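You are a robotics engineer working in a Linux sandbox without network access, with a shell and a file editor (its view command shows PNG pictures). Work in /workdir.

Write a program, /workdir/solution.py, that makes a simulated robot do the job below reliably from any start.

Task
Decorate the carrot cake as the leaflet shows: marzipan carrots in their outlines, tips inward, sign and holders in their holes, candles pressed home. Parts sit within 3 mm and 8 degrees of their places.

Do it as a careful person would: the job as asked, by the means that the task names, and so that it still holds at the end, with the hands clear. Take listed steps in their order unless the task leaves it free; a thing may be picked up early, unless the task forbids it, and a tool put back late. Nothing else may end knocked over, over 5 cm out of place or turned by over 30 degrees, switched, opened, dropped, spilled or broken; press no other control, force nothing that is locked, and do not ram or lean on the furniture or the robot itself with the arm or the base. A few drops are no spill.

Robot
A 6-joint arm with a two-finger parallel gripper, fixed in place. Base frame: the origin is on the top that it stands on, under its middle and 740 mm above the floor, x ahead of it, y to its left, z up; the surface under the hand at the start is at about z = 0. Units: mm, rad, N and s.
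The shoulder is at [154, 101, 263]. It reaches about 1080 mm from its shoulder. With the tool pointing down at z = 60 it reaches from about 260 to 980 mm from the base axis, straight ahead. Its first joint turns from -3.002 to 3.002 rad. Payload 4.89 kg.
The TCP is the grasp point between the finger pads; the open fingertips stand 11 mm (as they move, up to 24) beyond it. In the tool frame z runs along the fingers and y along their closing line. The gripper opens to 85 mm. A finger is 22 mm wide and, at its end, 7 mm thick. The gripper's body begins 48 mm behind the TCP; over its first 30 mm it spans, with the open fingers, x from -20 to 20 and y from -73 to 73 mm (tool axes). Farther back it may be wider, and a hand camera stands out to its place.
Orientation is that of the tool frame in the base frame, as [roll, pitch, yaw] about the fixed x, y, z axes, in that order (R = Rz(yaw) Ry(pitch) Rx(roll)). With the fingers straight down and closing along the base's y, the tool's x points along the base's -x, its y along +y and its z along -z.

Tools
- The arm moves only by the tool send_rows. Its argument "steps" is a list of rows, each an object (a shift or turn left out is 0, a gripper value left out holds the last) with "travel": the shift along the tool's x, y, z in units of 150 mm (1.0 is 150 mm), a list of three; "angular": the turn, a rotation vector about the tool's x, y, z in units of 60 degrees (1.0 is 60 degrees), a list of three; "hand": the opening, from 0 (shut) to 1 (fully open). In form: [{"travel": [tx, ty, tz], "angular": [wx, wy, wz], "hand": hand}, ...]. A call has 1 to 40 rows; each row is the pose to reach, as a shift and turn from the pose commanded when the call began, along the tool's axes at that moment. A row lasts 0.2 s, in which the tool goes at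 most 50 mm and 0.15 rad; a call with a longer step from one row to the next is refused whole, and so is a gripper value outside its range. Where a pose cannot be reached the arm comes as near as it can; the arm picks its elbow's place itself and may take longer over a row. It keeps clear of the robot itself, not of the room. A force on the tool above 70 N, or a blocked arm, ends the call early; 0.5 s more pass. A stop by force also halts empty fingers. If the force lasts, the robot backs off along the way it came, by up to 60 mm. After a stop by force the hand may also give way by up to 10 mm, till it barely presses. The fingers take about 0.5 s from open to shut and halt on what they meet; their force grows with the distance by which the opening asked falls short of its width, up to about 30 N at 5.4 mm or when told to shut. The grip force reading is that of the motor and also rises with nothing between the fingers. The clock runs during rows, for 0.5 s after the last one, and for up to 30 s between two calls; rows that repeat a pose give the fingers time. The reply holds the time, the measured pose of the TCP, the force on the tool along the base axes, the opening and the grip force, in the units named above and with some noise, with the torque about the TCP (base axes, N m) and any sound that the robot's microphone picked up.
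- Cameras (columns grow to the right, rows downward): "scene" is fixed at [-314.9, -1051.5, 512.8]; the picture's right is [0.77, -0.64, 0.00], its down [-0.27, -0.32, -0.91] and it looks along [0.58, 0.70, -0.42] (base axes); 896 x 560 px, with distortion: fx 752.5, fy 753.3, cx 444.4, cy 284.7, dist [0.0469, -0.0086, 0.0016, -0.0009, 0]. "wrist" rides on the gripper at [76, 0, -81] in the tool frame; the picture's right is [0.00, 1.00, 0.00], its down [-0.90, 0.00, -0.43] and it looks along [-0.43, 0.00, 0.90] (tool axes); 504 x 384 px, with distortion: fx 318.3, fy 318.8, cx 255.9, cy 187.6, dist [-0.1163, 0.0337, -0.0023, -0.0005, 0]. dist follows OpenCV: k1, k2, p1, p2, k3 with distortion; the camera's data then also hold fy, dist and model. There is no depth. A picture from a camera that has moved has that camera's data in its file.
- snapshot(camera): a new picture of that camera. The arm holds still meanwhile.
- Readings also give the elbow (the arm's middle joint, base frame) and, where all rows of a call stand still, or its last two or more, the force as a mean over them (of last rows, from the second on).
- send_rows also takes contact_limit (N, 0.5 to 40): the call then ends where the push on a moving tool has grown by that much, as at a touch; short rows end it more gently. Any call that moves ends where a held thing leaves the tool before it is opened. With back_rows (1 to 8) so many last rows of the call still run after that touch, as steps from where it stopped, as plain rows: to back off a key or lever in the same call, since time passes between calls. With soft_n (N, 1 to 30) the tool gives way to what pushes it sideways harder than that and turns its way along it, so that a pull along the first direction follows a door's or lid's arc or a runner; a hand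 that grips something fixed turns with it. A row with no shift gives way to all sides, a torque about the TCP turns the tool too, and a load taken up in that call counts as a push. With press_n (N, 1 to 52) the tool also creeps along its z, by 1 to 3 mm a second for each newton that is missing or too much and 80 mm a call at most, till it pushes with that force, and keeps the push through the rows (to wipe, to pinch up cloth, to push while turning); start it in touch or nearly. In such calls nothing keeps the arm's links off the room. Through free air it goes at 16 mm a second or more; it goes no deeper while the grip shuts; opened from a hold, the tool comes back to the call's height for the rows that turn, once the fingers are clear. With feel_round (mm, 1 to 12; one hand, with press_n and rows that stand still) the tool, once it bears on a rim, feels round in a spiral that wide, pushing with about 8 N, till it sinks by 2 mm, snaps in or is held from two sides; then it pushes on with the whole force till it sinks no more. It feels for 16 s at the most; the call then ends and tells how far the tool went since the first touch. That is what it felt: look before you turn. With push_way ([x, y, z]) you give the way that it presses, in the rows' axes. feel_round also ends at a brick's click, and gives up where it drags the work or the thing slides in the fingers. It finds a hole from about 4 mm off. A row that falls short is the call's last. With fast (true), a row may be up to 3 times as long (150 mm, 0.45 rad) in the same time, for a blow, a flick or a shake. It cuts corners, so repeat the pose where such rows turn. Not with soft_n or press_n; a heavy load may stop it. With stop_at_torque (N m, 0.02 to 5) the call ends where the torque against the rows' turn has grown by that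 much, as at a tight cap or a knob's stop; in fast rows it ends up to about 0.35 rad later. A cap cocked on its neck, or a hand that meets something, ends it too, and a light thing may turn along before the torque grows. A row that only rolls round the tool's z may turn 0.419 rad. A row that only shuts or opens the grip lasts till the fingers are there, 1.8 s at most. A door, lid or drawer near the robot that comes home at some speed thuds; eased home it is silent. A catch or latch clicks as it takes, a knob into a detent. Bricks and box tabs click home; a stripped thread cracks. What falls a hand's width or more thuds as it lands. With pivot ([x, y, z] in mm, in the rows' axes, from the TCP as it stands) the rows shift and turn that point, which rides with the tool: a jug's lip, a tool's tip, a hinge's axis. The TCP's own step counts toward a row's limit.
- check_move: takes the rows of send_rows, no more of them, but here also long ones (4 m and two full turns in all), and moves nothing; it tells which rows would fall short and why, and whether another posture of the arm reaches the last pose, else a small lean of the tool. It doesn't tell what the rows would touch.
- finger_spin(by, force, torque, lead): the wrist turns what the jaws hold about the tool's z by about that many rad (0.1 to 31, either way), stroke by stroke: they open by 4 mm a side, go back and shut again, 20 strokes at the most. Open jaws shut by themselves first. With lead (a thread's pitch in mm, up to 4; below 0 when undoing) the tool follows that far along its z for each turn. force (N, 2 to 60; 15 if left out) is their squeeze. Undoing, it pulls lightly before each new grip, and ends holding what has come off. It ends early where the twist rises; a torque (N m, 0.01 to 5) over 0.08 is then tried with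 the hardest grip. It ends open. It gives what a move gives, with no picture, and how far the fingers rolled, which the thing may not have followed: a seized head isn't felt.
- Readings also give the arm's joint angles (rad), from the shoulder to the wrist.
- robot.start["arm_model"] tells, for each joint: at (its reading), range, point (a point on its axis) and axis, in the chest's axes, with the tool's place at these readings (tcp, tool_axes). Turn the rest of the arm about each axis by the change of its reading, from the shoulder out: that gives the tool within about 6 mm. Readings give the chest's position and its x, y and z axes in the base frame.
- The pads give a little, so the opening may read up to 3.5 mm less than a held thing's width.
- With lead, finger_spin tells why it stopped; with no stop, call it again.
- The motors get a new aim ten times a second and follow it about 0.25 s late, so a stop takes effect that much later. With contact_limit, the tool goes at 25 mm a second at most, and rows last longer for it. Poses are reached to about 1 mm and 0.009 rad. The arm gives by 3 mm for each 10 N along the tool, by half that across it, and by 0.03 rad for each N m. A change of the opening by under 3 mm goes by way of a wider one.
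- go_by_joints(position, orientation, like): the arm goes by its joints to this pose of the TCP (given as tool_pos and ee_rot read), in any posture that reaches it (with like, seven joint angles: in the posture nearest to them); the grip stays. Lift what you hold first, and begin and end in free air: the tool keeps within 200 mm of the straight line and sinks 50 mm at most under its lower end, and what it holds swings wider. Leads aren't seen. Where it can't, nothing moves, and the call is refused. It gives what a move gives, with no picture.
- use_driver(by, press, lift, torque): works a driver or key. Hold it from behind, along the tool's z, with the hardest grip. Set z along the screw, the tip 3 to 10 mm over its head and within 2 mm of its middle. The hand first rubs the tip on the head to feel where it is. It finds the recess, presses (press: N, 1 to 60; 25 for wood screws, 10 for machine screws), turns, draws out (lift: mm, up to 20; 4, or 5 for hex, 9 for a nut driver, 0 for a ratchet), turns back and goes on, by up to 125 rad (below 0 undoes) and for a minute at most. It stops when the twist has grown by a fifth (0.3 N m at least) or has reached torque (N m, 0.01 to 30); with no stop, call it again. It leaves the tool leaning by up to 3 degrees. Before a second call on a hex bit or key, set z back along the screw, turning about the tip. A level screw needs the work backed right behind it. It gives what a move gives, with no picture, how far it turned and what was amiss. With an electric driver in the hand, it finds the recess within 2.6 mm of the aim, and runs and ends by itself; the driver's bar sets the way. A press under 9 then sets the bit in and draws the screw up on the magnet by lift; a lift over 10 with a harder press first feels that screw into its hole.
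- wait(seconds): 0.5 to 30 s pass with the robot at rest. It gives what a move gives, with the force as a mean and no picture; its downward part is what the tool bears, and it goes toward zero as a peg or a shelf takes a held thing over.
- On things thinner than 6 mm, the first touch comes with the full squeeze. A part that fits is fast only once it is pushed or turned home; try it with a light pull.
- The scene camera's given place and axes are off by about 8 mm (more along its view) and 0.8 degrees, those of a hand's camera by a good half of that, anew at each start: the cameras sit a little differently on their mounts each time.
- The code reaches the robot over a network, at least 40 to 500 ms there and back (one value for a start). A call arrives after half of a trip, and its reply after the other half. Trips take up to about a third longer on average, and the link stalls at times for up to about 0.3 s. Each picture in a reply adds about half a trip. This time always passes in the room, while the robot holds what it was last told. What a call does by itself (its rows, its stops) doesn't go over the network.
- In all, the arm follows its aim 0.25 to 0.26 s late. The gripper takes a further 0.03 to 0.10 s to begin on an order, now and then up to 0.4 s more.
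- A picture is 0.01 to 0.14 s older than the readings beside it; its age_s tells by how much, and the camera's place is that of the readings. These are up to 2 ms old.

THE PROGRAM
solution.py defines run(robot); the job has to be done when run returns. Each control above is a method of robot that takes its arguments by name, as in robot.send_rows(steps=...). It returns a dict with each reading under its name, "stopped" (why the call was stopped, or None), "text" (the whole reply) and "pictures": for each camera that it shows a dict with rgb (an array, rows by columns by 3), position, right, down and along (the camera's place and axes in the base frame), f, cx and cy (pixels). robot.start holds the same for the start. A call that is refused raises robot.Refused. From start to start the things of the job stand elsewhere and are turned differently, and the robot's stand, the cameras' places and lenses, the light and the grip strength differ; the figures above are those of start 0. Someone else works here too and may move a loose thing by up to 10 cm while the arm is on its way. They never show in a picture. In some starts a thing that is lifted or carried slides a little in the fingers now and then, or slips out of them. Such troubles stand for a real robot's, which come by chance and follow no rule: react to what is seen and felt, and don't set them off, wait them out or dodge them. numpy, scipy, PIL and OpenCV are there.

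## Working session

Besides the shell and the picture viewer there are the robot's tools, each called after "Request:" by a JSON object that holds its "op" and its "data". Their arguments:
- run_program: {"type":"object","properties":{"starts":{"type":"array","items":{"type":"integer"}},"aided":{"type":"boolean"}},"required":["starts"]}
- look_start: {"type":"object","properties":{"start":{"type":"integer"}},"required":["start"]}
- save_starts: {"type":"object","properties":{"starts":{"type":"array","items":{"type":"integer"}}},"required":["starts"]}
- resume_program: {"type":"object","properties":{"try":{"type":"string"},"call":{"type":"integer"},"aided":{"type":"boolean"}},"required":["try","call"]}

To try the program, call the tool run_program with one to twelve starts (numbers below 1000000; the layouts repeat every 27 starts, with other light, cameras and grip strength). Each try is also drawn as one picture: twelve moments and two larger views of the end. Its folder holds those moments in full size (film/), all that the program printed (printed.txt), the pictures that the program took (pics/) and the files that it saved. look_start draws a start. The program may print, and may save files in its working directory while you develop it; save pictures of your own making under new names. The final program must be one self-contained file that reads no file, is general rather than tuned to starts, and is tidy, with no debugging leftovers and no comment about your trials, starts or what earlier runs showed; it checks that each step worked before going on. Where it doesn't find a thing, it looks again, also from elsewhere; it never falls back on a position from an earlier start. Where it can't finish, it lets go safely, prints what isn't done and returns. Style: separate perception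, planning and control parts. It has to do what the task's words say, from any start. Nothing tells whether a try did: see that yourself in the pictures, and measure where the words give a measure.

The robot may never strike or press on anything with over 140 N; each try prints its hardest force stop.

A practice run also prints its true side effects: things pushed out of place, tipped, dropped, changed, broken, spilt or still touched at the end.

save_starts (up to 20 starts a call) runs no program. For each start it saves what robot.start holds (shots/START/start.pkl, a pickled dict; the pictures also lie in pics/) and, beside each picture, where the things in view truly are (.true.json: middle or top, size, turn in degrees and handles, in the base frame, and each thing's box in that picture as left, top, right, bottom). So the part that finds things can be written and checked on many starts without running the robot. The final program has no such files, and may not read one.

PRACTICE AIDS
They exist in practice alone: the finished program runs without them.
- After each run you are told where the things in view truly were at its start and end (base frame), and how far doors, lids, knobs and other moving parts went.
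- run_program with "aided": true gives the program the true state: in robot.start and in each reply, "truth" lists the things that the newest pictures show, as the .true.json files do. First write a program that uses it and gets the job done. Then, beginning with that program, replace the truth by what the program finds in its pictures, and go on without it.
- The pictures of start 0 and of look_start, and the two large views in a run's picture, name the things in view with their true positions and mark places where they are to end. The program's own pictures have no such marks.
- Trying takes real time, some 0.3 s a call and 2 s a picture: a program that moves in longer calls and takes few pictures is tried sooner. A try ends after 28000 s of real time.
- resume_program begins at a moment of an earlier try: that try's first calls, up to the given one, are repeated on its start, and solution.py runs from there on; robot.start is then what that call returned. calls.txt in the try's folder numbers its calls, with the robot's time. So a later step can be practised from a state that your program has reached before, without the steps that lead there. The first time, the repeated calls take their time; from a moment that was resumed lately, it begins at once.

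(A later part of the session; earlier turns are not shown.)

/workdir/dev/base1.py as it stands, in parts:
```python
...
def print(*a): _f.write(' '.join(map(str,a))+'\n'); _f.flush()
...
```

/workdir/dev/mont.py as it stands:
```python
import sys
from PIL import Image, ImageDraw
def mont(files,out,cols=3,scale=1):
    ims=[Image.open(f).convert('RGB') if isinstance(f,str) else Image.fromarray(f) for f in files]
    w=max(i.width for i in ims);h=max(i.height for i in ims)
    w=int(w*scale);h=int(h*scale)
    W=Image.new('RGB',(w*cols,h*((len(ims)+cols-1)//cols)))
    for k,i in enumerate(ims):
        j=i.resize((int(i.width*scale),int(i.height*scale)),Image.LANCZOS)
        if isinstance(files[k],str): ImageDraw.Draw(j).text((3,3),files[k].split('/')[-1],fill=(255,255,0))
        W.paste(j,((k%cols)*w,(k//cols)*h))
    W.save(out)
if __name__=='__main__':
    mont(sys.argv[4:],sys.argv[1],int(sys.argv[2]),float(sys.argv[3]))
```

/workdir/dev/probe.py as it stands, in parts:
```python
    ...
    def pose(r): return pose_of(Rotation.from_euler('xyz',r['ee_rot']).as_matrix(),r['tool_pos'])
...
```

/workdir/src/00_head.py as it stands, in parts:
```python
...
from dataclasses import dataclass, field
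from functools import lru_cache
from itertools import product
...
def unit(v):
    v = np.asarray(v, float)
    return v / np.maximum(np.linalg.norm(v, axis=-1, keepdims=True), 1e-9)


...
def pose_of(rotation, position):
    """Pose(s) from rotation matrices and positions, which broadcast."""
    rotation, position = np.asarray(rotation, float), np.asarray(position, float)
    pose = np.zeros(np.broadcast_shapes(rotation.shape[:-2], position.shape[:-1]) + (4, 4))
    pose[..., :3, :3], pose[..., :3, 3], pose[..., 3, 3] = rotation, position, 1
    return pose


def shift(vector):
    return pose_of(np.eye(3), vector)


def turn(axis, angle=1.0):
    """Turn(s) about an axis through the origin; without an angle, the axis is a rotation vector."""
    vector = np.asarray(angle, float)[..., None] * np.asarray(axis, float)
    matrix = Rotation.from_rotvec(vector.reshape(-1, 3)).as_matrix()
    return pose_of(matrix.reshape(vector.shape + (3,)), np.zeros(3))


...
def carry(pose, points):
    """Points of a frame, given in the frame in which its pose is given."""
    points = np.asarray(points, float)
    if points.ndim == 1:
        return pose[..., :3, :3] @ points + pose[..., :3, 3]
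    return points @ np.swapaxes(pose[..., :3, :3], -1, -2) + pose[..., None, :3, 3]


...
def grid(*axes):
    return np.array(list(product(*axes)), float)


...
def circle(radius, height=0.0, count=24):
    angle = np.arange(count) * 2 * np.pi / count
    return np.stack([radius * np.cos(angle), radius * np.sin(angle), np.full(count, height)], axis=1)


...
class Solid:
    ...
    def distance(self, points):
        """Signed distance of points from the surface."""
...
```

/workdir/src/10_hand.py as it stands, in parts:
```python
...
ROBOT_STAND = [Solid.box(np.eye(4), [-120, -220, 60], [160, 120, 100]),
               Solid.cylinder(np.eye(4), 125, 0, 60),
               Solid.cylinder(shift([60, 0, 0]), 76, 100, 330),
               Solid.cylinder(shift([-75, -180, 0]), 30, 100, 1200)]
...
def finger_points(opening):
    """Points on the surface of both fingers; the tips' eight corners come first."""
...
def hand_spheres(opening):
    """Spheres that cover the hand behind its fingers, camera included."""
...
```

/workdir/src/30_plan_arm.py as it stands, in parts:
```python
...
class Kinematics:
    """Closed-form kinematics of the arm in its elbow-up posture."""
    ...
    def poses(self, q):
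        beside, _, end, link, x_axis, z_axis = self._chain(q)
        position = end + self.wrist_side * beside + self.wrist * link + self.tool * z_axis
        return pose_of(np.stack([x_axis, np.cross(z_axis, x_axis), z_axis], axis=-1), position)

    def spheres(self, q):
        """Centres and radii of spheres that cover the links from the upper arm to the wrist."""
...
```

View /workdir/start0/pics/000_scene.png

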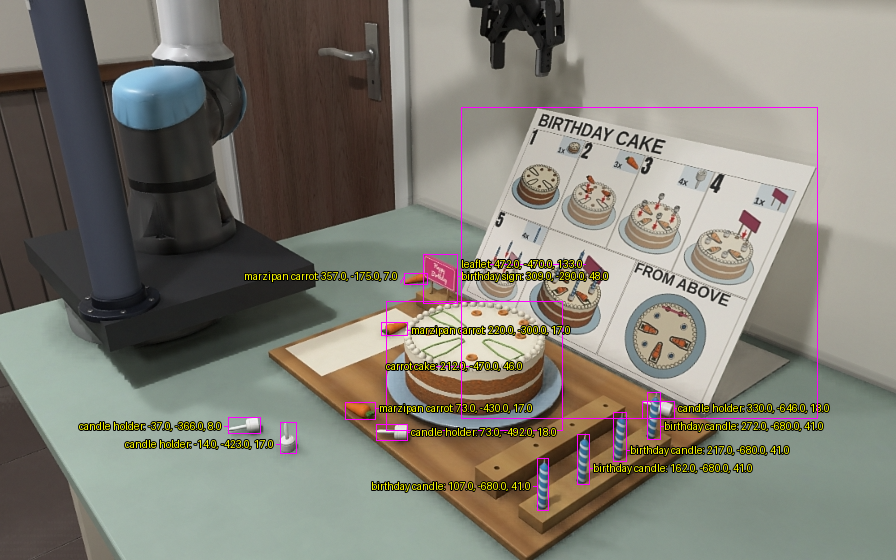

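```bash
cd /workdir && cat > /tmp/p.py <<'E'
import pickle,re,collections
exec(open('src/00_head.py').read()+open('src/10_hand.py').read()+open('src/30_plan_arm.py').read())
np.set_printoptions(suppress=True,linewidth=200,precision=1)
out=pickle.load(open('runs/009_start0/probe.pkl','rb'))
st=pickle.load(open('shots/0/start.pkl','rb'))
K=Kinematics(st)
print(st['arm_model'])
rows=[]
for Q,t,h in out:
    m=re.search(r'\(row (\d+): (.*?);',t)
    first=int(m.group(1))-1 if m else None
    why=m.group(2) if m else 'ok'
    P=K.poses(Q); c,r=K.spheres(Q); hs=hand_spheres(h*85); fp=finger_points(h*85)
    hc=carry(P,hs[:,:3]); fc=carry(P,fp)
    D=np.stack([np.stack([(s.distance(c)-r).min(1),(s.distance(hc)-hs[:,3]).min(1),s.distance(fc).min(1)],1) for s in ROBOT_STAND],1)
    # hand vs arm
    arm=np.arange(len(r))<16
    dh=(np.linalg.norm(hc[:,:,None]-c[:,None,arm],axis=-1)-hs[:,3][:,None]-r[arm]).min((1,2))
    n=first+1 if first is not None else 40
    d=D[:n].reshape(n,-1); d=np.c_[d,dh[:n]]
    i=n-1 if first is not None else d.min(1).argmin()
    j=d[i].argmin()
    nm='self' if j==12 else ['plate','foot','base','post'][j//3]+'-'+['arm','hand','fing'][j%3]
    extra=''
    if j<12 and j%3==0: extra=(ROBOT_STAND[j//3].distance(c[i])-r).argmin()
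    if j<12 and j%3==1: extra=hs[(ROBOT_STAND[j//3].distance(hc[i])-hs[:,3]).argmin()]
    rows.append((why[:22],nm,round(d[i,j],1),first,np.degrees(Q[i]),extra))
for w in sorted(set(r[0] for r in rows)):
    print('==',w)
    for r in sorted([r for r in rows if r[0]==w],key=lambda r:(r[1],r[2])):
        if w=='ok' and r[2]>25: continue
        print(*r[1:])
E
python3 /tmp/p.py
```

```text
{'at': [-0.74979, 0.03526, 0.0, 1.8422, 1.87745, 1.5708, -0.74979], 'range': [[-2.96706, 2.96706], [-1.65806, 1.95477], [0.0, 0.0], [0.03491, 2.86234], [-1.15192, 4.76475], [-2.96706, 2.96706], [-3.05433, 3.05433]], 'point': [[60.0, 0.0, 0.0], [154.0, 101.0, 0.0], [154.0, 101.0, 0.0], [75.7, -5.1, 424.8], [349.2, -259.8, 306.4], [435.8, -166.8, 306.4], [509.0, -235.0, 206.4]], 'axis': [[0.0, 0.0, 1.0], [0.6815, 0.7318, 0.0], [0.0, 0.0, 0.0], [0.6815, 0.7318, 0.0], [-0.6815, -0.7318, 0.0], [-0.7318, 0.6815, 0.0001], [0.0, 0.0001, -1.0]], 'slides': [False, False, False, False, False, False, False], 'tcp': [509.0, -235.0, 64.3], 'tool_axes': [[-1.0, 0.0, 0.0], [0.0, 1.0, 0.0001], [0.0, 0.0001, -1.0]]}
== joint 6 at its end (1 
base-arm 94.0 4 [-86.7  37.5  60.7  91.7  89.5 105.3] 0
base-arm 94.2 4 [-85.9  33.6  78.8 111.3  89.1 101.6] 0
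base-arm 94.3 5 [-75.4  42.6  76.6 133.4 141.7 111.4] 0
base-arm 94.3 5 [-51.4  33.1  90.8  92.9 100.8 146.6] 0
base-arm 94.5 4 [-82.5  31.2  87.2 108.7  86.5 128.5] 0
base-arm 94.8 4 [-68.4  29.8 102.1  84.6  80.2 124. ] 0
base-arm 95.7 4 [-77.1  25.1  87.2 112.6  82.3 111.8] 0
base-arm 95.7 5 [-75.7  25.  111.5  91.4  84.8 106.7] 0
base-arm 95.9 4 [-73.9  24.   89.9 111.7  91.7 124.1] 0
base-arm 96.0 4 [-88.   50.3  47.   83.4  90.9 112.9] 0
base-arm 96.0 4 [-71.1  23.7 104.9 124.2 100.  111.7] 0
base-arm 96.1 5 [-59.2  50.5  68.9  64.4  93.4 136.9] 0
base-arm 96.7 5 [  31.4   21.4  126.9  105.   125.9 -154.8] 0
base-arm 96.7 4 [-75.1  20.7  96.7 135.9 109.  109. ] 0
base-arm 96.7 5 [-66.   20.9 120.7  94.   74.6 136.7] 0
base-arm 97.0 5 [-51.9  19.8 118.1 105.4 113.3 142.2] 0
base-arm 97.1 4 [-75.4  19.2 104.9 107.2  83.9 126.3] 0
base-arm 98.0 4 [-80.1  15.7 124.3 169.1  80.2 130.9] 0
base-arm 98.3 4 [-69.1 -14.5 130.4 117.3 104.1 121.7] 0
base-arm 98.6 5 [-75.2  13.2 128.9  96.9  74.3 130.2] 0
base-arm 98.8 4 [-80.1  11.9 127.8 103.   70.3 131.5] 0
base-arm 99.2 4 [-54.3  10.2 121.2 123.6  86.4 130.3] 0
base-arm 99.2 5 [-55.2  10.3 132.8 147.1 102.1 146.7] 0
base-arm 99.3 5 [-73.1   9.3 129.1 125.  108.4 137.1] 0
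base-arm 99.4 4 [-61.    9.  124.4 105.   81.6 129.3] 0
base-arm 99.5 4 [-54.    8.2 107.8 104.  119.  131.7] 0
base-arm 100.2 4 [-76.9  -0.4 135.2 113.2  82.2 128.5] 0
base-arm 100.2 5 [-72.6   0.9 138.  138.1  81.3 134.4] 0
post-arm 4.4 4 [-109.    27.8   96.2  109.6   39.6  105.7] 5
post-arm 23.3 5 [-103.8    4.   134.7  101.4   77.6  105.8] 13
post-arm 32.2 5 [-101.3   29.7  120.2   94.    57.3   76.4] 4
post-arm 52.1 4 [-95.6  -4.5 119.8 113.4  90.1 110.6] 12
post-arm 52.8 4 [-95.7  29.7  75.1  89.2  76.8 107.9] 4
post-arm 54.5 5 [-94.8   4.7 115.9 128.6  76.5 109.8] 10
post-arm 61.7 5 [-92.6  -2.5 124.  132.3  83.3  98.9] 12
post-arm 65.6 5 [-100.    42.2   64.2  102.1   78.9  107.2] 4
post-arm 68.6 4 [-90.5  20.8 105.9 127.3  90.4 111.2] 5
post-arm 70.2 5 [-90.    9.5 113.1 126.   77.5 116.8] 8
post-arm 72.1 4 [-89.5   5.  117.  105.8  87.2 133.1] 10
post-arm 80.2 5 [-97.5  43.6  71.6 105.7  68.  106.5] 4
post-arm 81.6 4 [-89.3  33.1  88.   86.   81.4 110.2] 4
post-arm 81.8 5 [-87.3  29.1  73.3  79.1 101.1 125.3] 4
post-arm 83.5 4 [-85.6  19.9 101.9 111.9  86.6 130.4] 5
post-arm 87.1 5 [-84.3  15.5 111.3 128.2  92.2 101.8] 6
post-arm 88.2 5 [-84.    5.5 135.4 138.8  85.4 125.8] 11
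post-arm 89.5 5 [-83.5   6.7 133.5 140.6  91.  124. ] 10
post-arm 91.1 5 [-94.4  43.3  59.1  88.3  84.2 103.9] 4
post-arm 92.8 4 [-82.3  13.  119.3 108.6  86.7 112. ] 7
post-arm 95.7 5 [-81.3   4.3 140.1 147.   83.5 101.8] 11
== ok
plate-fing -5.7 None [-84.9  13.  145.2 133.9 105.3 -43.7] 
plate-fing -4.9 None [-23.1  25.6 149.1 129.5 127.6  77.4] 
plate-fing -0.2 None [-50.9  29.3 138.9 114.2 117.2  71.4] 
plate-fing 9.9 None [-88.8  21.6 136.4 130.5 102.3 -60. ] 
plate-fing 11.3 None [-72.4  19.1 147.7 113.9  95.   86. ] 
plate-fing 14.8 None [ 17.8  13.1 151.4 130.8 104.5  -0.7] 
plate-fing 21.8 None [ 67.1  22.5 140.3 112.6 102.5  36. ] 
plate-fing 25.0 None [ 19.9  22.7 139.4 120.3 108.  -48.5] 
plate-hand -10.2 None [ 40.6  35.8 158.  170.  134.7  81.2] [  8.  -64.2 -61.3  10. ]
plate-hand -0.7 None [-99.   18.1 147.3 116.2  77.4 -67.4] [  8.  -57.4 -73.5  10. ]
plate-hand 2.9 None [-80.3  29.7 140.8 112.   91.3  85.3] [-42.  -8. -91.  17.]
plate-hand 7.0 None [ -63.2   31.6  149.   181.2  125.9 -118.5] [ -8.   66.5 -36.9  10. ]
plate-hand 8.1 None [-94.1  22.2 158.6 183.3  95.  -50.4] [ 79.   7. -98.  20.]
plate-hand 9.1 None [ 22.6   8.7 157.1 131.9  83.1 -87.6] [ 79.   7. -98.  20.]
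plate-hand 12.0 None [ -46.5   43.3  151.7  186.5  147.3 -132.4] [ -8.   38.9 -24.7  10. ]
plate-hand 15.2 None [-11.6  21.3 151.8 132.7 106.5  82.6] [  8.  -38.9 -24.7  10. ]
plate-hand 16.3 None [ 21.2  13.6 157.3 144.   90.3 -96.5] [  8.   66.5 -36.9  10. ]
plate-hand 19.0 None [  38.8   20.3  157.1  164.9  115.1 -113.6] [ -8.   48.1 -49.1  10. ]
plate-hand 19.7 None [ -82.8   35.9  123.    97.9   94.3 -102.7] [  8.   38.9 -24.7  10. ]
plate-hand 19.7 None [-85.1  14.9 157.3 167.7  89.  -27.1] [ 79.  -7. -98.  20.]
plate-hand 21.6 None [-96.5  14.5 149.7 159.1  94.4 -61.2] [  8.   66.5 -36.9  10. ]
post-arm -15.6 None [-114.2   14.8  129.   126.9   78.4 -160.3] 10
post-arm -11.0 None [-108.1   10.9  153.3  148.8   91.5    3.2] 18
post-arm -6.3 None [-106.1   23.4  153.4  180.5  111.9  -16.6] 18
post-arm -6.2 None [-112.4   33.7   97.1  113.    40.6  -68.7] 4
post-arm -2.1 None [-113.9   37.6  116.3  166.    60.9    1.8] 4
post-arm -1.3 None [-111.3   34.2  115.9  152.5   67.3  -49.6] 4
post-arm -0.7 None [-110.6   32.9  129.7  160.8  116.5  -66.4] 4
post-arm -0.5 None [-117.4   40.9  115.1  207.8   74.3  -64.9] 4
post-arm 2.7 None [-109.5   25.5  108.6   82.9   80.7    1.6] 5
post-arm 3.4 None [-109.2   12.5  131.8  125.2  111.3  -30.4] 11
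post-arm 5.8 None [-108.5   28.9  127.   167.7   97.7  -30.8] 5
post-arm 6.1 None [-108.4   22.9  141.5  204.3   88.8   69.5] 10
post-arm 6.1 None [-108.5   20.1  118.2  112.5   80.5  -19.8] 7
post-arm 8.7 None [-108.1   32.5  107.9   88.3  129.2   51.8] 4
post-arm 8.8 None [-107.    14.3  158.2  217.1   86.9    9.7] 18
post-arm 9.0 None [-101.6   -5.6  143.3  137.7   89.5  -78.5] 18
post-arm 10.3 None [-107.5   16.1  119.7  125.7   86.3   18.3] 8
post-arm 11.6 None [-109.    35.9  123.   111.5  134.5 -148.7] 4
post-arm 12.6 None [-106.6   39.3  140.5  218.8   66.4 -149.7] 18
post-arm 15.4 None [-106.7   33.4   99.5  119.7   84.5 -151.7] 4
post-arm 16.1 None [-100.9   32.4  156.2  209.    99.3 -152.1] 18
post-arm 19.7 None [-98.7  18.5 148.8 162.3  90.   30.2] 18
post-arm 22.8 None [-104.3   31.8  115.3  125.5   73.3 -156.2] 4
post-arm 23.8 None [-103.6   29.9  111.5   97.5   79.1  -48. ] 4
== the arm would meet the
base-arm 5.1 39 [-128.4  -15.5  159.5  149.8   89.5  -17.6] 18
plate-arm 7.1 37 [ -50.8   53.6  146.9  211.5  145.7 -109.3] 18
plate-arm 15.0 38 [ -87.9   49.2  141.1  236.6  115.5 -144.4] 23
plate-fing -16.4 35 [  3.8   4.3 156.  132.7  97.8  79.7] 
plate-fing -16.1 21 [ -62.    24.5  142.3  119.5  108.8 -117.4] 
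plate-fing -15.1 35 [   8.    12.1  153.4  127.1  106.4 -143. ] 
plate-fing -14.6 22 [-83.3  27.7 129.3  97.9  93.3  22.6] 
plate-fing -14.4 32 [-53.1  32.5 139.4 117.3 117.9  82.8] 
plate-fing -14.4 24 [  18.8   24.5  140.5  110.1  102.8 -124.2] 
plate-fing -12.6 29 [ -92.6   10.4  145.8  113.8   87.1 -147.8] 
plate-fing -12.3 33 [-72.7  17.4 141.9 131.7 114.1 -79.8] 
plate-fing -12.0 35 [ -72.3   24.9  132.5  115.4  108.2 -127.6] 
plate-fing -10.9 25 [ 49.7  19.3 152.8 141.9 123.3  70.7] 
plate-fing -9.0 27 [-22.5  25.7 145.5 110.7 110.3 155.7] 
plate-fing -8.5 4 [-106.4    8.9  137.6   97.    85.8  -73.6] 
plate-fing -5.1 39 [-66.9  12.4 157.7 155.3 117.7 -48.7] 
plate-fing -1.7 27 [ 23.3  22.9 139.5 107.6 113.7 -29.3] 
plate-fing -1.3 38 [  6.8  20.1 144.5 116.1 104.7 112.3] 
plate-fing -1.2 10 [-89.4   8.9 138.3 113.8  98.   26.7] 
plate-fing 0.3 15 [-121.1  -11.5  156.4  112.6   70.4  -83.8] 
plate-fing 1.1 35 [ 42.1  12.9 149.9 135.9 110.3  64.5] 
plate-fing 4.8 18 [ 63.6  12.  149.5 125.7 123.2  83.1] 
plate-fing 5.9 39 [  44.8   17.   147.6  127.   101.4 -129.5] 
plate-fing 10.3 29 [ 22.6   8.4 146.1 119.7  99.5  89.6] 
plate-fing 39.3 4 [  56.3   13.1  149.2  132.2  133.1 -115. ] 
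plate-hand -28.0 5 [-102.    11.7  144.3   99.4   91.5   93. ] [  0.   50.5 -46.9  17. ]
plate-hand -15.6 34 [ -89.8   27.3  140.7  111.4   94.7 -109.9] [   0.    0. -118.   42.]
plate-hand -14.6 37 [-93.6  21.1 139.6 125.7 101.1 -62.8] [  8.   38.9 -24.7  10. ]
plate-hand -9.0 28 [ -70.    26.   146.7  141.9  131.8 -146.3] [  0.  12. -66.  23.]
plate-hand -7.5 31 [-62.9  33.3 148.9 156.4 138.1  30.9] [  0. -12. -66.  23.]
plate-hand -5.5 32 [-104.2   17.2  145.4  127.1   92.7  -44.3] [  0.   50.5 -46.9  17. ]
plate-hand -2.7 39 [-99.    9.  158.1 143.7  82.4 -90.2] [ 79.  -7. -98.  20.]
plate-hand -1.1 34 [-85.5  14.5 142.6 117.6  87.2 -14.8] [  8.  -52.8 -61.3  10. ]
plate-hand 0.6 12 [-88.8  18.5 131.6  94.5  89.5 -29.6] [ -8.  -38.9 -24.7  10. ]
plate-hand 4.3 36 [ 40.   17.8 155.6 144.1 113.1 -51.1] [  8.   38.9 -24.7  10. ]
plate-hand 5.1 39 [-63.2  19.5 146.  121.3 103.5  21.5] [  8.  -38.9 -24.7  10. ]
plate-hand 6.8 33 [-80.4  19.1 137.1 126.2 114.4 -80.3] [ -8.   38.9 -24.7  10. ]
plate-hand 8.9 34 [-103.8   11.5  157.1  169.8  100.7 -129.5] [ -8.   48.1 -49.1  10. ]
plate-hand 9.7 34 [-82.4  29.4 145.6 154.  134.6  79.1] [  8.  -52.8 -61.3  10. ]
plate-hand 11.0 29 [-56.5  50.9 147.4 200.9 141.  -47.1] [ 79.   7. -98.  20.]
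plate-hand 14.5 37 [   2.2   10.1  155.2  129.5   77.3 -142.7] [  8.   48.1 -49.1  10. ]
plate-hand 17.9 39 [ -4.5   9.  159.8 135.2  87.1 -40. ] [  0.  12. -66.  23.]
plate-hand 24.0 39 [ -93.8   30.   159.7  207.1   92.1 -135.7] [ -8.   57.4 -73.5  10. ]
post-arm -44.1 5 [-121.7   12.   135.5  160.2   49.2  -78.2] 12
post-arm -38.5 4 [-114.2   -0.3  144.    99.3   85.6   94.4] 18
post-arm -38.4 4 [-120.2    1.5  119.9   80.3   64.7  -72.8] 12
post-arm -37.3 5 [-117.7    5.7  141.9  124.5   58.   -61. ] 18
post-arm -24.2 5 [-116.5   21.8  122.6  114.1   36.6  -94.7] 8
post-arm -20.2 16 [-115.4    7.7  122.8  121.8   83.1   -0.7] 11
post-arm -20.1 5 [-115.3   17.9  140.5  195.    65.7   17.3] 12
post-arm -19.2 5 [-115.2   30.3   98.2   81.    58.8  -70.9] 4
post-arm -18.3 34 [-114.9   10.7  120.8  142.6   78.2  -20.8] 10
post-arm -17.4 9 [-114.9    9.3  107.4   94.4   75.7  -15.2] 10
post-arm -16.1 23 [-114.4   15.3  121.8  136.7   65.7   53.1] 9
post-arm -13.5 15 [-107.9   11.2  151.9  175.3   67.6 -146.7] 18
post-arm -13.0 38 [-107.8   13.3  152.3  148.5   65.4 -130.9] 18
post-arm -12.6 38 [-107.1   12.4  150.5  148.8   78.5 -116.2] 18
post-arm -12.0 21 [-112.2   -2.1  153.5  139.3   77.3 -108.9] 18
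post-arm -10.2 33 [-106.6   13.5  148.   157.    87.4  -73.2] 18
post-arm -10.1 4 [-111.3   -4.5  135.5  128.    60.1 -119.9] 18
post-arm -9.1 4 [-109.1   -8.3  135.4  127.6   66.2  -90.6] 18
post-arm -8.8 30 [-112.7   32.7  115.2  140.    58.   -46.6] 4
post-arm -8.7 29 [-112.6   32.5  110.6  141.8   84.7  -74.9] 4
post-arm -8.7 32 [-107.3   24.8  153.9  229.8   85.8 -113.8] 18
post-arm -8.3 18 [-114.2   35.9   88.    65.6   94.6  -83.5] 4
post-arm -7.7 30 [-106.6   13.   146.5  134.9   74.3  -51.2] 18
post-arm -7.0 39 [-111.9   30.9  104.4   83.8   88.9   66.5] 4
post-arm -6.0 5 [-111.7   22.8  121.    91.2   66.6 -127. ] 7
post-arm -6.0 9 [-111.7   16.8  113.6  135.6   69.5  -20.3] 8
post-arm -5.2 24 [-111.4   16.1  109.   127.2   89.9  -62.7] 8
post-arm -4.9 39 [-115.1   38.    82.2   72.6   60.9   13.4] 4
post-arm -3.9 31 [-111.1   28.   102.2   89.7  111.6   71.1] 5
post-arm -3.8 15 [-111.1   15.9  106.5   78.7   69.1  -64.6] 8
post-arm -2.3 34 [-104.2   11.9  151.   149.4   97.  -144.6] 18
post-arm -0.9 39 [-110.3   21.3  141.3  147.7   94.4   55.6] 11
post-arm -0.9 39 [-110.4   25.9   99.3   86.4  120.7   -1.6] 5
post-arm -0.3 37 [-110.2   27.4  118.9  143.5   83.2  -19.4] 5
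post-arm 0.5 10 [-106.6   -1.2  139.6  129.5   86.5  -33.4] 18
post-arm 0.6 35 [-110.2   24.6   93.1   96.5   99.9  -48.7] 5
post-arm 0.6 10 [-109.9   20.5  124.9   93.4   69.1 -111.9] 8
post-arm 2.4 20 [-109.4   28.1  139.5  193.    92.7   39.2] 6
post-arm 2.6 37 [-109.5   24.3  104.5  123.    83.8   55.5] 6
post-arm 3.0 15 [-109.3   21.9  130.    92.4   87.5   65. ] 8
post-arm 3.1 27 [-109.3   26.5  124.3  109.9   98.5 -156.6] 6
post-arm 3.3 21 [-109.2   18.9  100.8  119.6   90.3 -102.7] 7
post-arm 4.1 8 [-109.    19.4  100.3   88.2   45.9  -35.4] 7
post-arm 4.4 18 [-109.1   22.2  111.8  101.5   93.7 -134. ] 6
post-arm 5.6 17 [-108.6    9.3  139.5  130.6   74.8  -48.1] 13
post-arm 5.7 9 [-108.7   20.7   95.9   82.5   55.8  -46.2] 6
post-arm 6.1 24 [-108.6    1.1  133.3  153.   100.3  -24.6] 14
post-arm 6.5 12 [-108.3   -4.   129.7  124.9   84.9  -55.3] 14
post-arm 7.6 26 [-108.1    5.8  137.4  167.2  103.8  -39.9] 13
post-arm 10.6 5 [-119.7  -20.5  153.1  113.1   69.    67.6] 18
post-arm 63.1 32 [ -92.8   29.8  131.1  132.7  146.2 -117. ] 4
post-arm 65.3 5 [-105.3   47.5   57.2   51.8   81.1   80.9] 4
self 76.5 5 [ -67.6   49.6   77.4  113.5  150.  -111.9] 
self 79.2 5 [-46.8  10.8 140.1 162.  151.2  76.4] 
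self 83.3 5 [-72.1  19.6 130.6 162.  146.9  45.8] 
```

```bash
cd /workdir
cat > /tmp/p.py <<'E'
import pickle,json,numpy as np
np.set_printoptions(suppress=True,linewidth=200,precision=2)
for s in range(27):
    st=pickle.load(open(f'shots/{s}/start.pkl','rb'))
    T=json.load(open(f'shots/{s}/pics/000_scene.true.json'))['things']
    lf=[t for t in T if t['name']=='leaflet'][0]; ck=[t for t in T if t['name']=='carrot cake'][0]
    a=np.radians(lf['yaw']+90); b=np.array(lf['centre'][:2])-260*np.array([np.cos(a),np.sin(a)])
    print(s,'board',b.round(),lf['yaw']+90,'cake',ck['centre'],ck['yaw'],'tool',st['tool_pos'],st['ee_rot'],'cam',st['pictures']['scene']['position'])
print(st.keys(), st['pictures']['scene'].keys())
E
python3 /tmp/p.py; python3 dev/mont.py pics/a.png 3 0.6 shots/{1,8,10,13,19,20}/pics/000_scene.png
```

```text
0 board [ 212. -470.] 0.0 cake [212.0, -470.0, 46.0] -90.0 tool [509.1, -234.8, 327.2] [3.141, 0.0, -3.141] cam [ -314.9 -1051.5   512.8]
1 board [ 262. -470.] 0.0 cake [262.0, -470.0, 46.0] -90.0 tool [436.7, -178.0, 330.3] [-3.14, 0.0, -3.14] cam [ -272.4 -1164.8   506.9]Traceback (most recent call last):
  File "/tmp/p.py", line 6, in <module>
    lf=[t for t in T if t['name']=='leaflet'][0]; ck=[t for t in T if t['name']=='carrot cake'][0]
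       ~~~~~~~~~~~~~~~~~~~~~~~~~~~~~~~~~~~~~~^^^
IndexError: list index out of range
```

View /workdir/pics/a.png

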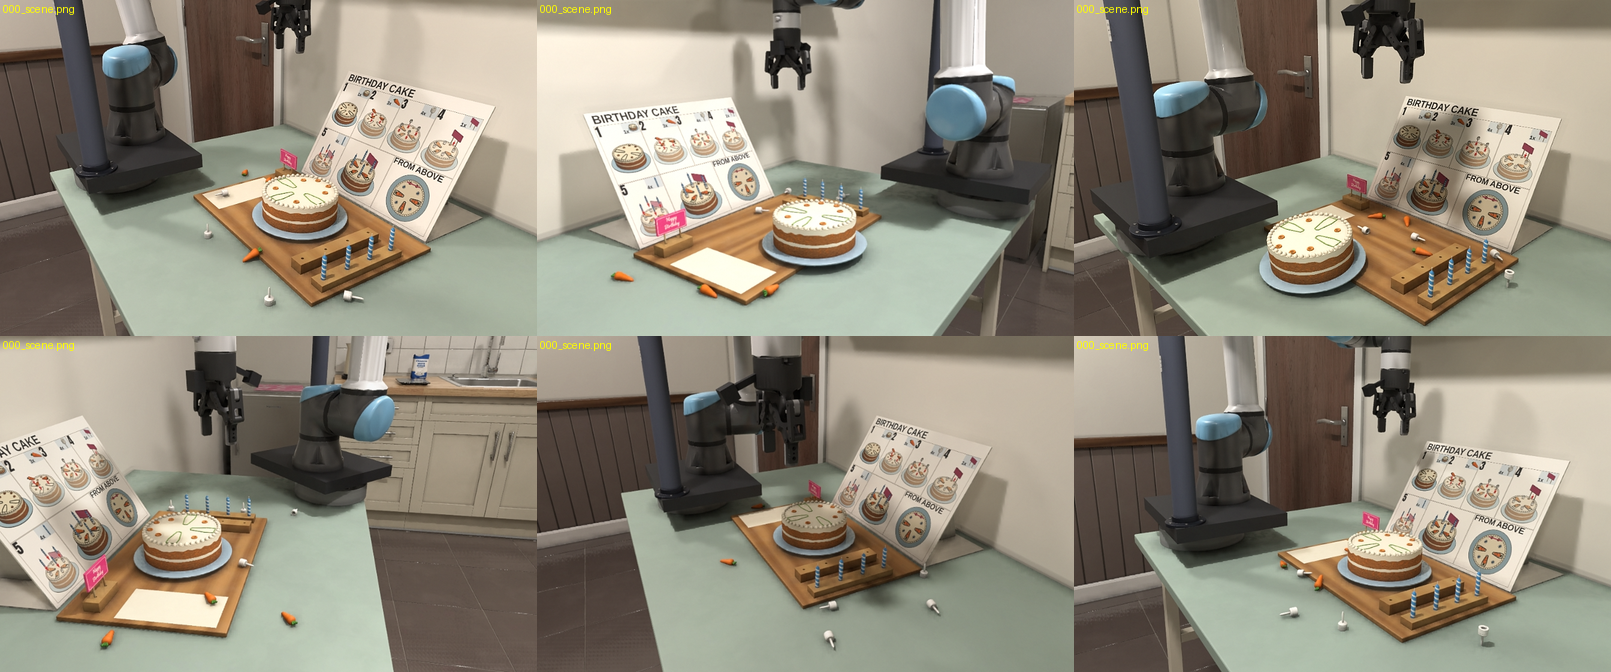

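```bash
cd /workdir && cat > dev/truth.py <<'E'
import pickle,json,numpy as np,glob
np.set_printoptions(suppress=True,linewidth=200,precision=2)
def things(s):
    T=[]
    for f in sorted(glob.glob(f'/workdir/shots/{s}/pics/*.true.json')):
        for t in json.load(open(f))['things']:
            if not any(u['name']==t['name'] and u['centre']==t['centre'] for u in T): T.append(t)
    return T
def board(s):
    T=things(s); c=[t for t in T if t['name']=='birthday candle']; g=[t for t in T if t['name']=='birthday sign']
    a=np.radians(c[0]['yaw']-90) 
    if g: a=np.radians(g[0]['yaw']+90)
    R=np.array([[np.cos(a),-np.sin(a)],[np.sin(a),np.cos(a)]])
    if len(c)==4: b=np.mean([t['centre'][:2] for t in c],0)-R@[-22.5,-210]
    else: b=np.array(g[0]['centre'][:2])-R@[97,180]
    return b,a
def start(s): return pickle.load(open(f'/workdir/shots/{s}/start.pkl','rb'))
if __name__=='__main__':
  for s in range(27):
    st=start(s); T=things(s); b,a=board(s); ck=[t for t in T if t['name']=='carrot cake'][0]
    R=np.array([[np.cos(a),-np.sin(a)],[np.sin(a),np.cos(a)]])
    print(s,len(T),'board',b.round(),round(np.degrees(a)),'cake',ck['centre'],((ck['centre'][:2]-b)@R).round(),ck['yaw'],'tool',st['tool_pos'],round(st['ee_rot'][2],2),'cam',st['pictures']['scene']['position'])
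  print(st.keys(), st['pictures']['scene'].keys())
E
python3 dev/truth.py
```

```text
0 14 board [ 212. -470.] 0 cake [212.0, -470.0, 46.0] [0. 0.] -90.0 tool [509.1, -234.8, 327.2] -3.14 cam [ -314.9 -1051.5   512.8]
1 14 board [ 262. -470.] 0 cake [262.0, -470.0, 46.0] [0. 0.] -90.0 tool [436.7, -178.0, 330.3] -3.14 cam [ -272.4 -1164.8   506.9]
2 14 board [ 312. -420.] 0 cake [266.0, -412.0, 46.0] [-46.   8.] 12.0 tool [62.7, -432.4, 320.9] 3.14 cam [-357.6 -991.8  372.7]
3 14 board [ 518. -147.] 45 cake [534.0, -142.0, 46.0] [15. -8.] -43.0 tool [400.9, -348.5, 317.6] 3.14 cam [  596.7 -1017.6   540.2]
4 15 board [ 518. -147.] 45 cake [517.0, -172.0, 46.0] [-18. -17.] -41.0 tool [596.1, -77.7, 347.9] 3.14 cam [  433.2 -1065.2   330. ]
5 14 board [ 312. -420.] 0 cake [312.0, -420.0, 46.0] [0. 0.] -90.0 tool [102.4, -583.4, 290.3] 3.14 cam [ -180.6 -1216.4   495.2]
6 15 board [ 262. -470.] 0 cake [262.0, -470.0, 46.0] [0. 0.] -90.0 tool [534.2, -334.8, 302.6] -3.14 cam [ -290.6 -1196.8   358.8]
7 15 board [ 518. -147.] 45 cake [518.0, -147.0, 46.0] [0. 0.] -45.0 tool [470.2, -169.9, 298.1] 3.14 cam [ 790.8 -951.1  506.9]
8 14 board [ 480. -312.] -90 cake [485.0, -191.0, 46.0] [-121.    5.] 97.0 tool [164.2, -507.1, 296.1] 3.14 cam [1162.9  288.7  388.3]
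9 14 board [ 209. -464.] 1 cake [100.0, -450.0, 46.0] [-109.   16.] 7.0 tool [10.0, -521.5, 371.4] 3.14 cam [ -567.6 -1387.3   449.3]
10 15 board [ 312. -370.] 0 cake [140.0, -344.0, 44.0] [-172.   26.] 98.0 tool [265.1, -413.2, 372.3] 3.14 cam [-342.3 -972.3  462.5]
11 14 board [ 447. -218.] 45 cake [447.0, -218.0, 46.0] [0. 0.] -45.0 tool [467.7, -275.5, 278.3] 3.14 cam [  787.9 -1434.5   421.5]
12 15 board [ 480. -312.] -90 cake [530.0, -138.0, 44.0] [-174.   50.] -170.0 tool [433.5, -286.3, 293.5] 3.14 cam [1294.1   53.   439.1]
13 15 board [560. 119.] -45 cake [560.0, 119.0, 46.0] [0. 0.] -135.0 tool [494.9, 171.1, 282.5] -3.14 cam [926.  893.7 476.1]
14 14 board [ 312. -420.] 0 cake [312.0, -420.0, 46.0] [0. 0.] -90.0 tool [90.7, -458.0, 364.6] 3.14 cam [   43.3 -1282.3   487.6]
15 15 board [ 482. -182.] 45 cake [482.0, -182.0, 46.0] [0. 0.] -45.0 tool [566.6, -153.2, 373.9] -3.14 cam [  727.8 -1072.    411.2]
16 15 board [ 212. -470.] 0 cake [212.0, -470.0, 46.0] [0. 0.] -90.0 tool [333.6, -348.9, 281.4] -3.14 cam [ -626.2 -1302.9   486.2]
17 13 board [ 312. -420.] 0 cake [207.0, -405.0, 46.0] [-105.   15.] -174.0 tool [-32.1, -559.4, 317.7] 3.14 cam [ -123.4 -1151.2   539.9]
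18 14 board [ 312. -420.] 0 cake [312.0, -420.0, 46.0] [0. 0.] -90.0 tool [447.4, -65.7, 301.5] -3.14 cam [ -177.1 -1414.6   671.1]
19 14 board [ 212. -420.] 0 cake [212.0, -420.0, 46.0] [0. 0.] -90.0 tool [35.2, -621.6, 309.9] 3.14 cam [ -211.5 -1208.3   482.9]
20 15 board [ 262. -470.] 0 cake [262.0, -470.0, 46.0] [0. 0.] -90.0 tool [435.8, -272.6, 304.2] -3.14 cam [ -349.9 -1195.5   399.2]
21 14 board [ 482. -182.] 45 cake [429.0, -252.0, 46.0] [-87. -12.] -139.0 tool [573.7, -37.6, 333.0] 3.14 cam [ 881.7 -910.   395.9]
22 15 board [ 482. -112.] 45 cake [482.0, -112.0, 46.0] [-0. -0.] -45.0 tool [636.7, -6.1, 321.5] 3.14 cam [ 472.4 -990.1  534.8]
23 14 board [ 312. -470.] 0 cake [282.0, -478.0, 46.0] [-30.  -8.] -170.0 tool [85.2, -494.0, 364.6] 3.14 cam [ -503.8 -1354.4   589.9]
24 14 board [ 480. -312.] 270 cake [480.0, -312.0, 46.0] [-0. -0.] -180.0 tool [624.9, -139.5, 299.8] 3.14 cam [1202.3  198.6  390.1]
25 15 board [ 312. -420.] 0 cake [308.0, -439.0, 46.0] [ -4. -19.] -107.0 tool [369.4, -260.8, 375.0] -3.14 cam [ -206.7 -1015.4   524.2]
26 15 board [ 262. -470.] 0 cake [262.0, -470.0, 46.0] [0. 0.] -90.0 tool [192.6, -533.7, 329.5] 3.14 cam [   -0.9 -1228.    513.4]
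dict_keys(['stopped', 'text', 'clock', 'tool_pos', 'ee_rot', 'force', 'ft_torque', 'opening', 'grasp_force', 'joint angles', 'elbow', 'chest position', 'chest axes', 'pictures', 'arm_model']) dict_keys(['position', 'right', 'down', 'along', 'f', 'cx', 'cy', 'fy', 'dist', 'model', 'age_s', 'rgb'])
```

```bash
cd /workdir && cat > src/20_view.py <<'E'


# ======================================================================================
# Perception
# ======================================================================================


def ramp(values, low, high):
    """0 at `low`, 1 at `high`, and level beyond them."""
    return np.clip((values - low) / (high - low), 0, 1)


class View:
    """A picture with its camera's lens and pose."""

    def __init__(self, picture, tool=None, opening=None, mount=None):
        self.rgb = picture["rgb"].astype(np.float32)
        self.focal = np.array([picture["f"], picture.get("fy", picture["f"])])
        self.centre = np.array([picture["cx"], picture["cy"]])
        self.lens = np.array(picture.get("dist", np.zeros(5)), float)
        self.size = np.array(self.rgb.shape[1::-1])
        self.tool, self.opening = tool, opening
        if tool is None:
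            axes = np.stack([picture[name] for name in ("right", "down", "along")], axis=1)
            self.camera = pose_of(Rotation.from_matrix(axes).as_matrix(), picture["position"])
        else:
            self.camera = tool @ mount

    @property
    def eye(self):
        return self.camera[:3, 3]

    def project(self, points, camera=None):
        """Pixels of points; those far outside the field of view land far outside the picture."""
        camera = self.camera if camera is None else camera
        local = (points - camera[:3, 3]) @ camera[:3, :3]
        x, y = np.moveaxis(local[..., :2] / np.maximum(local[..., 2:], 1e-3), -1, 0)
        k1, k2, p1, p2, k3 = self.lens
        square = np.minimum(x * x + y * y, 1.6)
        gain = 1 + square * (k1 + square * (k2 + square * k3)) + 2 * np.clip(p1 * y + p2 * x, -0.1, 0.1)
        return self.centre + self.focal * np.stack([x * gain + p2 * square, y * gain + p1 * square], axis=-1)

    def rays(self, pixels):
        (fx, fy), (cx, cy) = self.focal, self.centre
        matrix = np.array([[fx, 0, cx], [0, fy, cy], [0, 0, 1]])
        flat = cv2.undistortPoints(np.array(pixels, float).reshape(-1, 1, 2), matrix, self.lens)[:, 0]
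        return unit(np.c_[flat, np.ones(len(flat))] @ self.camera[:3, :3].T)

    def on_level(self, pixels, height):
        rays = self.rays(pixels)
        return self.eye + rays * (height - self.eye[2]) / np.minimum(rays[:, 2:], -1e-3)

    def scale(self, point):
        """Pixels for each mm at a point."""
        return self.focal[0] / max((point - self.eye) @ self.camera[:3, 2], 1.0)

    @staticmethod
    def read(image, pixels):
        """Values between the pixels of an image, 0 outside it."""
        where = np.clip(pixels, -9, 9999).astype(np.float32).reshape(-1, pixels.shape[-2], 2)
        values = cv2.remap(image, where, None, cv2.INTER_LINEAR)
        return values.reshape(pixels.shape[:-1] + image.shape[2:])
E
sed -i 's/from functools import lru_cache/from functools import cached_property, lru_cache/' src/00_head.py
cat > dev/lib.py <<'E'
import glob,sys,os
os.environ.setdefault('OMP_NUM_THREADS','1'); os.environ.setdefault('OPENBLAS_NUM_THREADS','1')
sys.path.insert(0,'/workdir/dev')
for _f in sorted(glob.glob('/workdir/src/*.py')): exec(compile(open(_f).read(),_f,'exec'))
import truth as TR, pickle, time
from mont import mont
np.set_printoptions(suppress=True,linewidth=200,precision=2)
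def tboard(s):
    b,a=TR.board(s); return shift([*b,0])@turn(Z,a)
E
cat > /tmp/p.py <<'E'
from lib import *
def chroma(v,P):
    c=v.read(v.rgb,v.project(P)); c=c[c.sum(1)>0]
    if not len(c): return None
    c=np.median(c,0); return np.r_[c[1]/100,np.log(c[0]/c[1]),np.log(c[2]/c[1])]
for s in range(27):
    st=TR.start(s); B=tboard(s); v=View(st['pictures']['scene']); T=TR.things(s)
    ck=[t for t in T if t['name']=='carrot cake'][0]['centre']
    print(s,'table',chroma(v,carry(B,grid(np.arange(-260,-170,10),np.arange(-300,300,20),[0]))),
      'wood',chroma(v,carry(B,np.r_[grid([-135,-125],np.arange(-220,120,10),[10]),grid(np.arange(-130,130,10),[-180,110],[10])])),
      'paper',chroma(v,carry(B,grid(np.arange(-110,30,10),[160,180,200],[10]))),'icing',chroma(v,circle(40,76)+[*ck[:2],0]), end=' ')
    v=View(st['pictures']['wrist']); print('| wtable',chroma(v,carry(B,grid(np.arange(-280,-170,10),np.arange(-300,300,20),[0]))),'wood',chroma(v,carry(B,np.r_[grid([-135,-125],np.arange(-220,120,10),[10]),grid(np.arange(-130,130,10),[-180,110],[10])])))
E
PYTHONPATH=dev python3 /tmp/p.py
```

```text
Traceback (most recent call last):
  File "/tmp/p.py", line 1, in <module>
    from lib import *
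  File "/workdir/dev/lib.py", line 4, in <module>
    for _f in sorted(glob.glob('/workdir/src/*.py')): exec(compile(open(_f).read(),_f,'exec'))
                                                      ~~~~^^^^^^^^^^^^^^^^^^^^^^^^^^^^^^^^^^^^
  File "/workdir/src/00_head.py", line 10, in <module>
    import cv2
ModuleNotFoundError: No module named 'cv2'
```

```bash
cd /workdir && echo $PYTHONPATH; cat > py <<'E'
#!/bin/bash
PYTHONPATH=$PYTHONPATH:/workdir/dev exec python3 "$@"
E
chmod +x py; ./py /tmp/p.py
```

```text
0 table [ 1.66 -0.1  -0.07] wood [ 1.07  0.32 -0.47] paper [ 2.18  0.03 -0.09] icing [ 2.24  0.02 -0.09] | wtable None wood None
1 table [ 1.8  -0.05 -0.1 ] wood [ 1.27  0.32 -0.46] paper [ 2.37  0.07 -0.13] icing [ 2.47  0.03 -0.12] | wtable None wood [ 1.09  0.35 -0.4 ]
2 table [ 1.58 -0.09 -0.06] wood [ 1.08  0.3  -0.45] paper [ 1.22  0.21 -0.15] icing [ 1.67  0.07 -0.11] | wtable [ 2.38 -0.09 -0.07] wood [ 1.55  0.28 -0.43]
3 table [ 1.41 -0.05 -0.1 ] wood [ 1.02  0.32 -0.45] paper [ 1.    0.16 -0.21] icing [ 1.43  0.09 -0.16] | wtable [ 1.91 -0.08 -0.08] wood [ 1.16  0.34 -0.45]
4 table [ 1.65 -0.13 -0.05] wood [ 1.15  0.25 -0.38] paper [ 2.19  0.02 -0.08] icing [ 2.36 -0.   -0.08] | wtable [ 1.71 -0.08 -0.04] wood [ 1.08  0.29 -0.38]
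5 table [ 1.79 -0.09 -0.09] wood [ 1.09  0.27 -0.42] paper [ 1.67  0.06 -0.16] icing [ 1.73  0.05 -0.17] | wtable [ 1.45 -0.04 -0.13] wood [ 0.78  0.37 -0.54]
6 table [ 1.79 -0.14 -0.06] wood [ 1.15  0.28 -0.44] paper [ 2.35 -0.01 -0.1 ] icing [ 2.44 -0.02 -0.09] | wtable None wood None
7 table [ 1.61 -0.06 -0.1 ] wood [ 1.08  0.36 -0.44] paper [ 2.21  0.06 -0.13] icing [ 2.23  0.06 -0.13] | wtable [ 1.94 -0.16 -0.04] wood [ 1.17  0.24 -0.38]
8 table [ 2.   -0.08 -0.08] wood [ 1.24  0.32 -0.47] paper [ 2.55  0.   -0.08] icing [ 2.55 -0.   -0.04] | wtable [ 0.33  0.07 -0.17] wood [ 1.19  0.2  -0.29]
9 table [ 1.59 -0.09 -0.04] wood [ 0.87  0.39 -0.49] paper [ 2.15  0.04 -0.1 ] icing [ 2.07  0.05 -0.12] | wtable [ 1.58 -0.1  -0.04] wood [ 1.11  0.28 -0.45]
10 table [ 1.51 -0.05 -0.14] wood [ 1.17  0.31 -0.48] paper [ 2.17  0.09 -0.18] icing [ 2.52  0.01 -0.12] | wtable [0.4  0.05 0.  ] wood [ 1.13  0.34 -0.43]
11 table [ 1.85 -0.06 -0.05] wood [ 1.24  0.33 -0.44] paper [ 2.29  0.08 -0.09] icing [ 2.47  0.03 -0.09] | wtable [ 1.75 -0.06 -0.07] wood [ 1.07  0.34 -0.39]
12 table [ 2.   -0.11 -0.07] wood [ 1.54  0.23 -0.37] paper [ 2.52  0.01 -0.09] icing [ 2.55  0.   -0.  ] | wtable [ 2.08 -0.1  -0.  ] wood [ 1.32  0.22 -0.3 ]
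13 table [ 1.91 -0.07 -0.1 ] wood [ 1.19  0.35 -0.48] paper [ 2.44  0.04 -0.11] icing [ 2.34  0.05 -0.13] | wtable [ 2.02 -0.05 -0.08] wood [ 1.27  0.31 -0.42]
14 table [ 1.61 -0.08 -0.08] wood [ 1.15  0.31 -0.42] paper [ 1.61  0.07 -0.15] icing [ 1.59  0.08 -0.15] | wtable [ 1.65 -0.11 -0.06] wood [ 1.07  0.29 -0.43]
15 table [ 1.82 -0.07 -0.06] wood [ 1.15  0.36 -0.43] paper [ 1.89  0.13 -0.11] icing [ 2.41  0.05 -0.1 ] | wtable [ 1.93 -0.11 -0.06] wood [ 1.22  0.27 -0.36]
16 table [ 1.77 -0.09 -0.07] wood [ 1.16  0.32 -0.42] paper [ 2.29  0.04 -0.11] icing [ 2.4   0.03 -0.1 ] | wtable None wood [ 0.93  0.31 -0.46]
17 table [ 1.18 -0.08 -0.12] wood [ 1.09  0.28 -0.43] paper [ 1.56  0.08 -0.17] icing [ 1.59  0.08 -0.16] | wtable [ 1.35 -0.08 -0.12] wood [ 0.82  0.32 -0.46]
18 table [ 1.49 -0.04 -0.09] wood [ 1.01  0.36 -0.45] paper [ 1.77  0.1  -0.13] icing [ 1.84  0.09 -0.14] | wtable None wood [ 1.07  0.34 -0.29]
19 table [ 1.65 -0.05 -0.11] wood [ 1.02  0.38 -0.49] paper [ 1.33 -0.05 -0.17] icing [ 1.45  0.09 -0.19] | wtable [ 1.7  -0.02 -0.12] wood [ 1.02  0.39 -0.49]
20 table [ 1.66 -0.07 -0.11] wood [ 1.23  0.24 -0.47] paper [ 2.32  0.05 -0.13] icing [ 2.31  0.04 -0.13] | wtable None wood [ 1.47  0.29 -0.38]
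21 table [ 1.84 -0.09 -0.05] wood [ 1.24  0.27 -0.42] paper [ 2.44  0.03 -0.11] icing [ 2.32  0.05 -0.11] | wtable None wood [ 1.32  0.31 -0.42]
22 table [ 1.7  -0.09 -0.09] wood [ 1.16  0.33 -0.46] paper [ 2.08  0.05 -0.13] icing [ 2.35  0.02 -0.1 ] | wtable None wood [ 1.14  0.28 -0.39]
23 table [ 1.73 -0.07 -0.08] wood [ 1.35  0.18 -0.43] paper [ 2.01  0.08 -0.12] icing [ 1.72  0.07 -0.17] | wtable [ 2.04 -0.07 -0.06] wood [ 1.21  0.35 -0.42]
24 table [ 1.64 -0.09 -0.09] wood [ 1.03  0.35 -0.49] paper [ 2.18  0.05 -0.13] icing [ 2.12  0.06 -0.14] | wtable [ 2.44 -0.09 -0.03] wood [ 1.47  0.31 -0.34]
25 table [ 1.69 -0.1  -0.08] wood [ 1.28  0.28 -0.44] paper [ 2.31  0.03 -0.12] icing [ 2.36  0.03 -0.11] | wtable None wood [ 1.43  0.28 -0.43]
26 table [ 1.75 -0.12 -0.06] wood [ 1.14  0.31 -0.41] paper [ 2.12  0.04 -0.11] icing [ 2.37  0.02 -0.09] | wtable [ 1.82 -0.09 -0.08] wood [ 1.19  0.29 -0.39]
```

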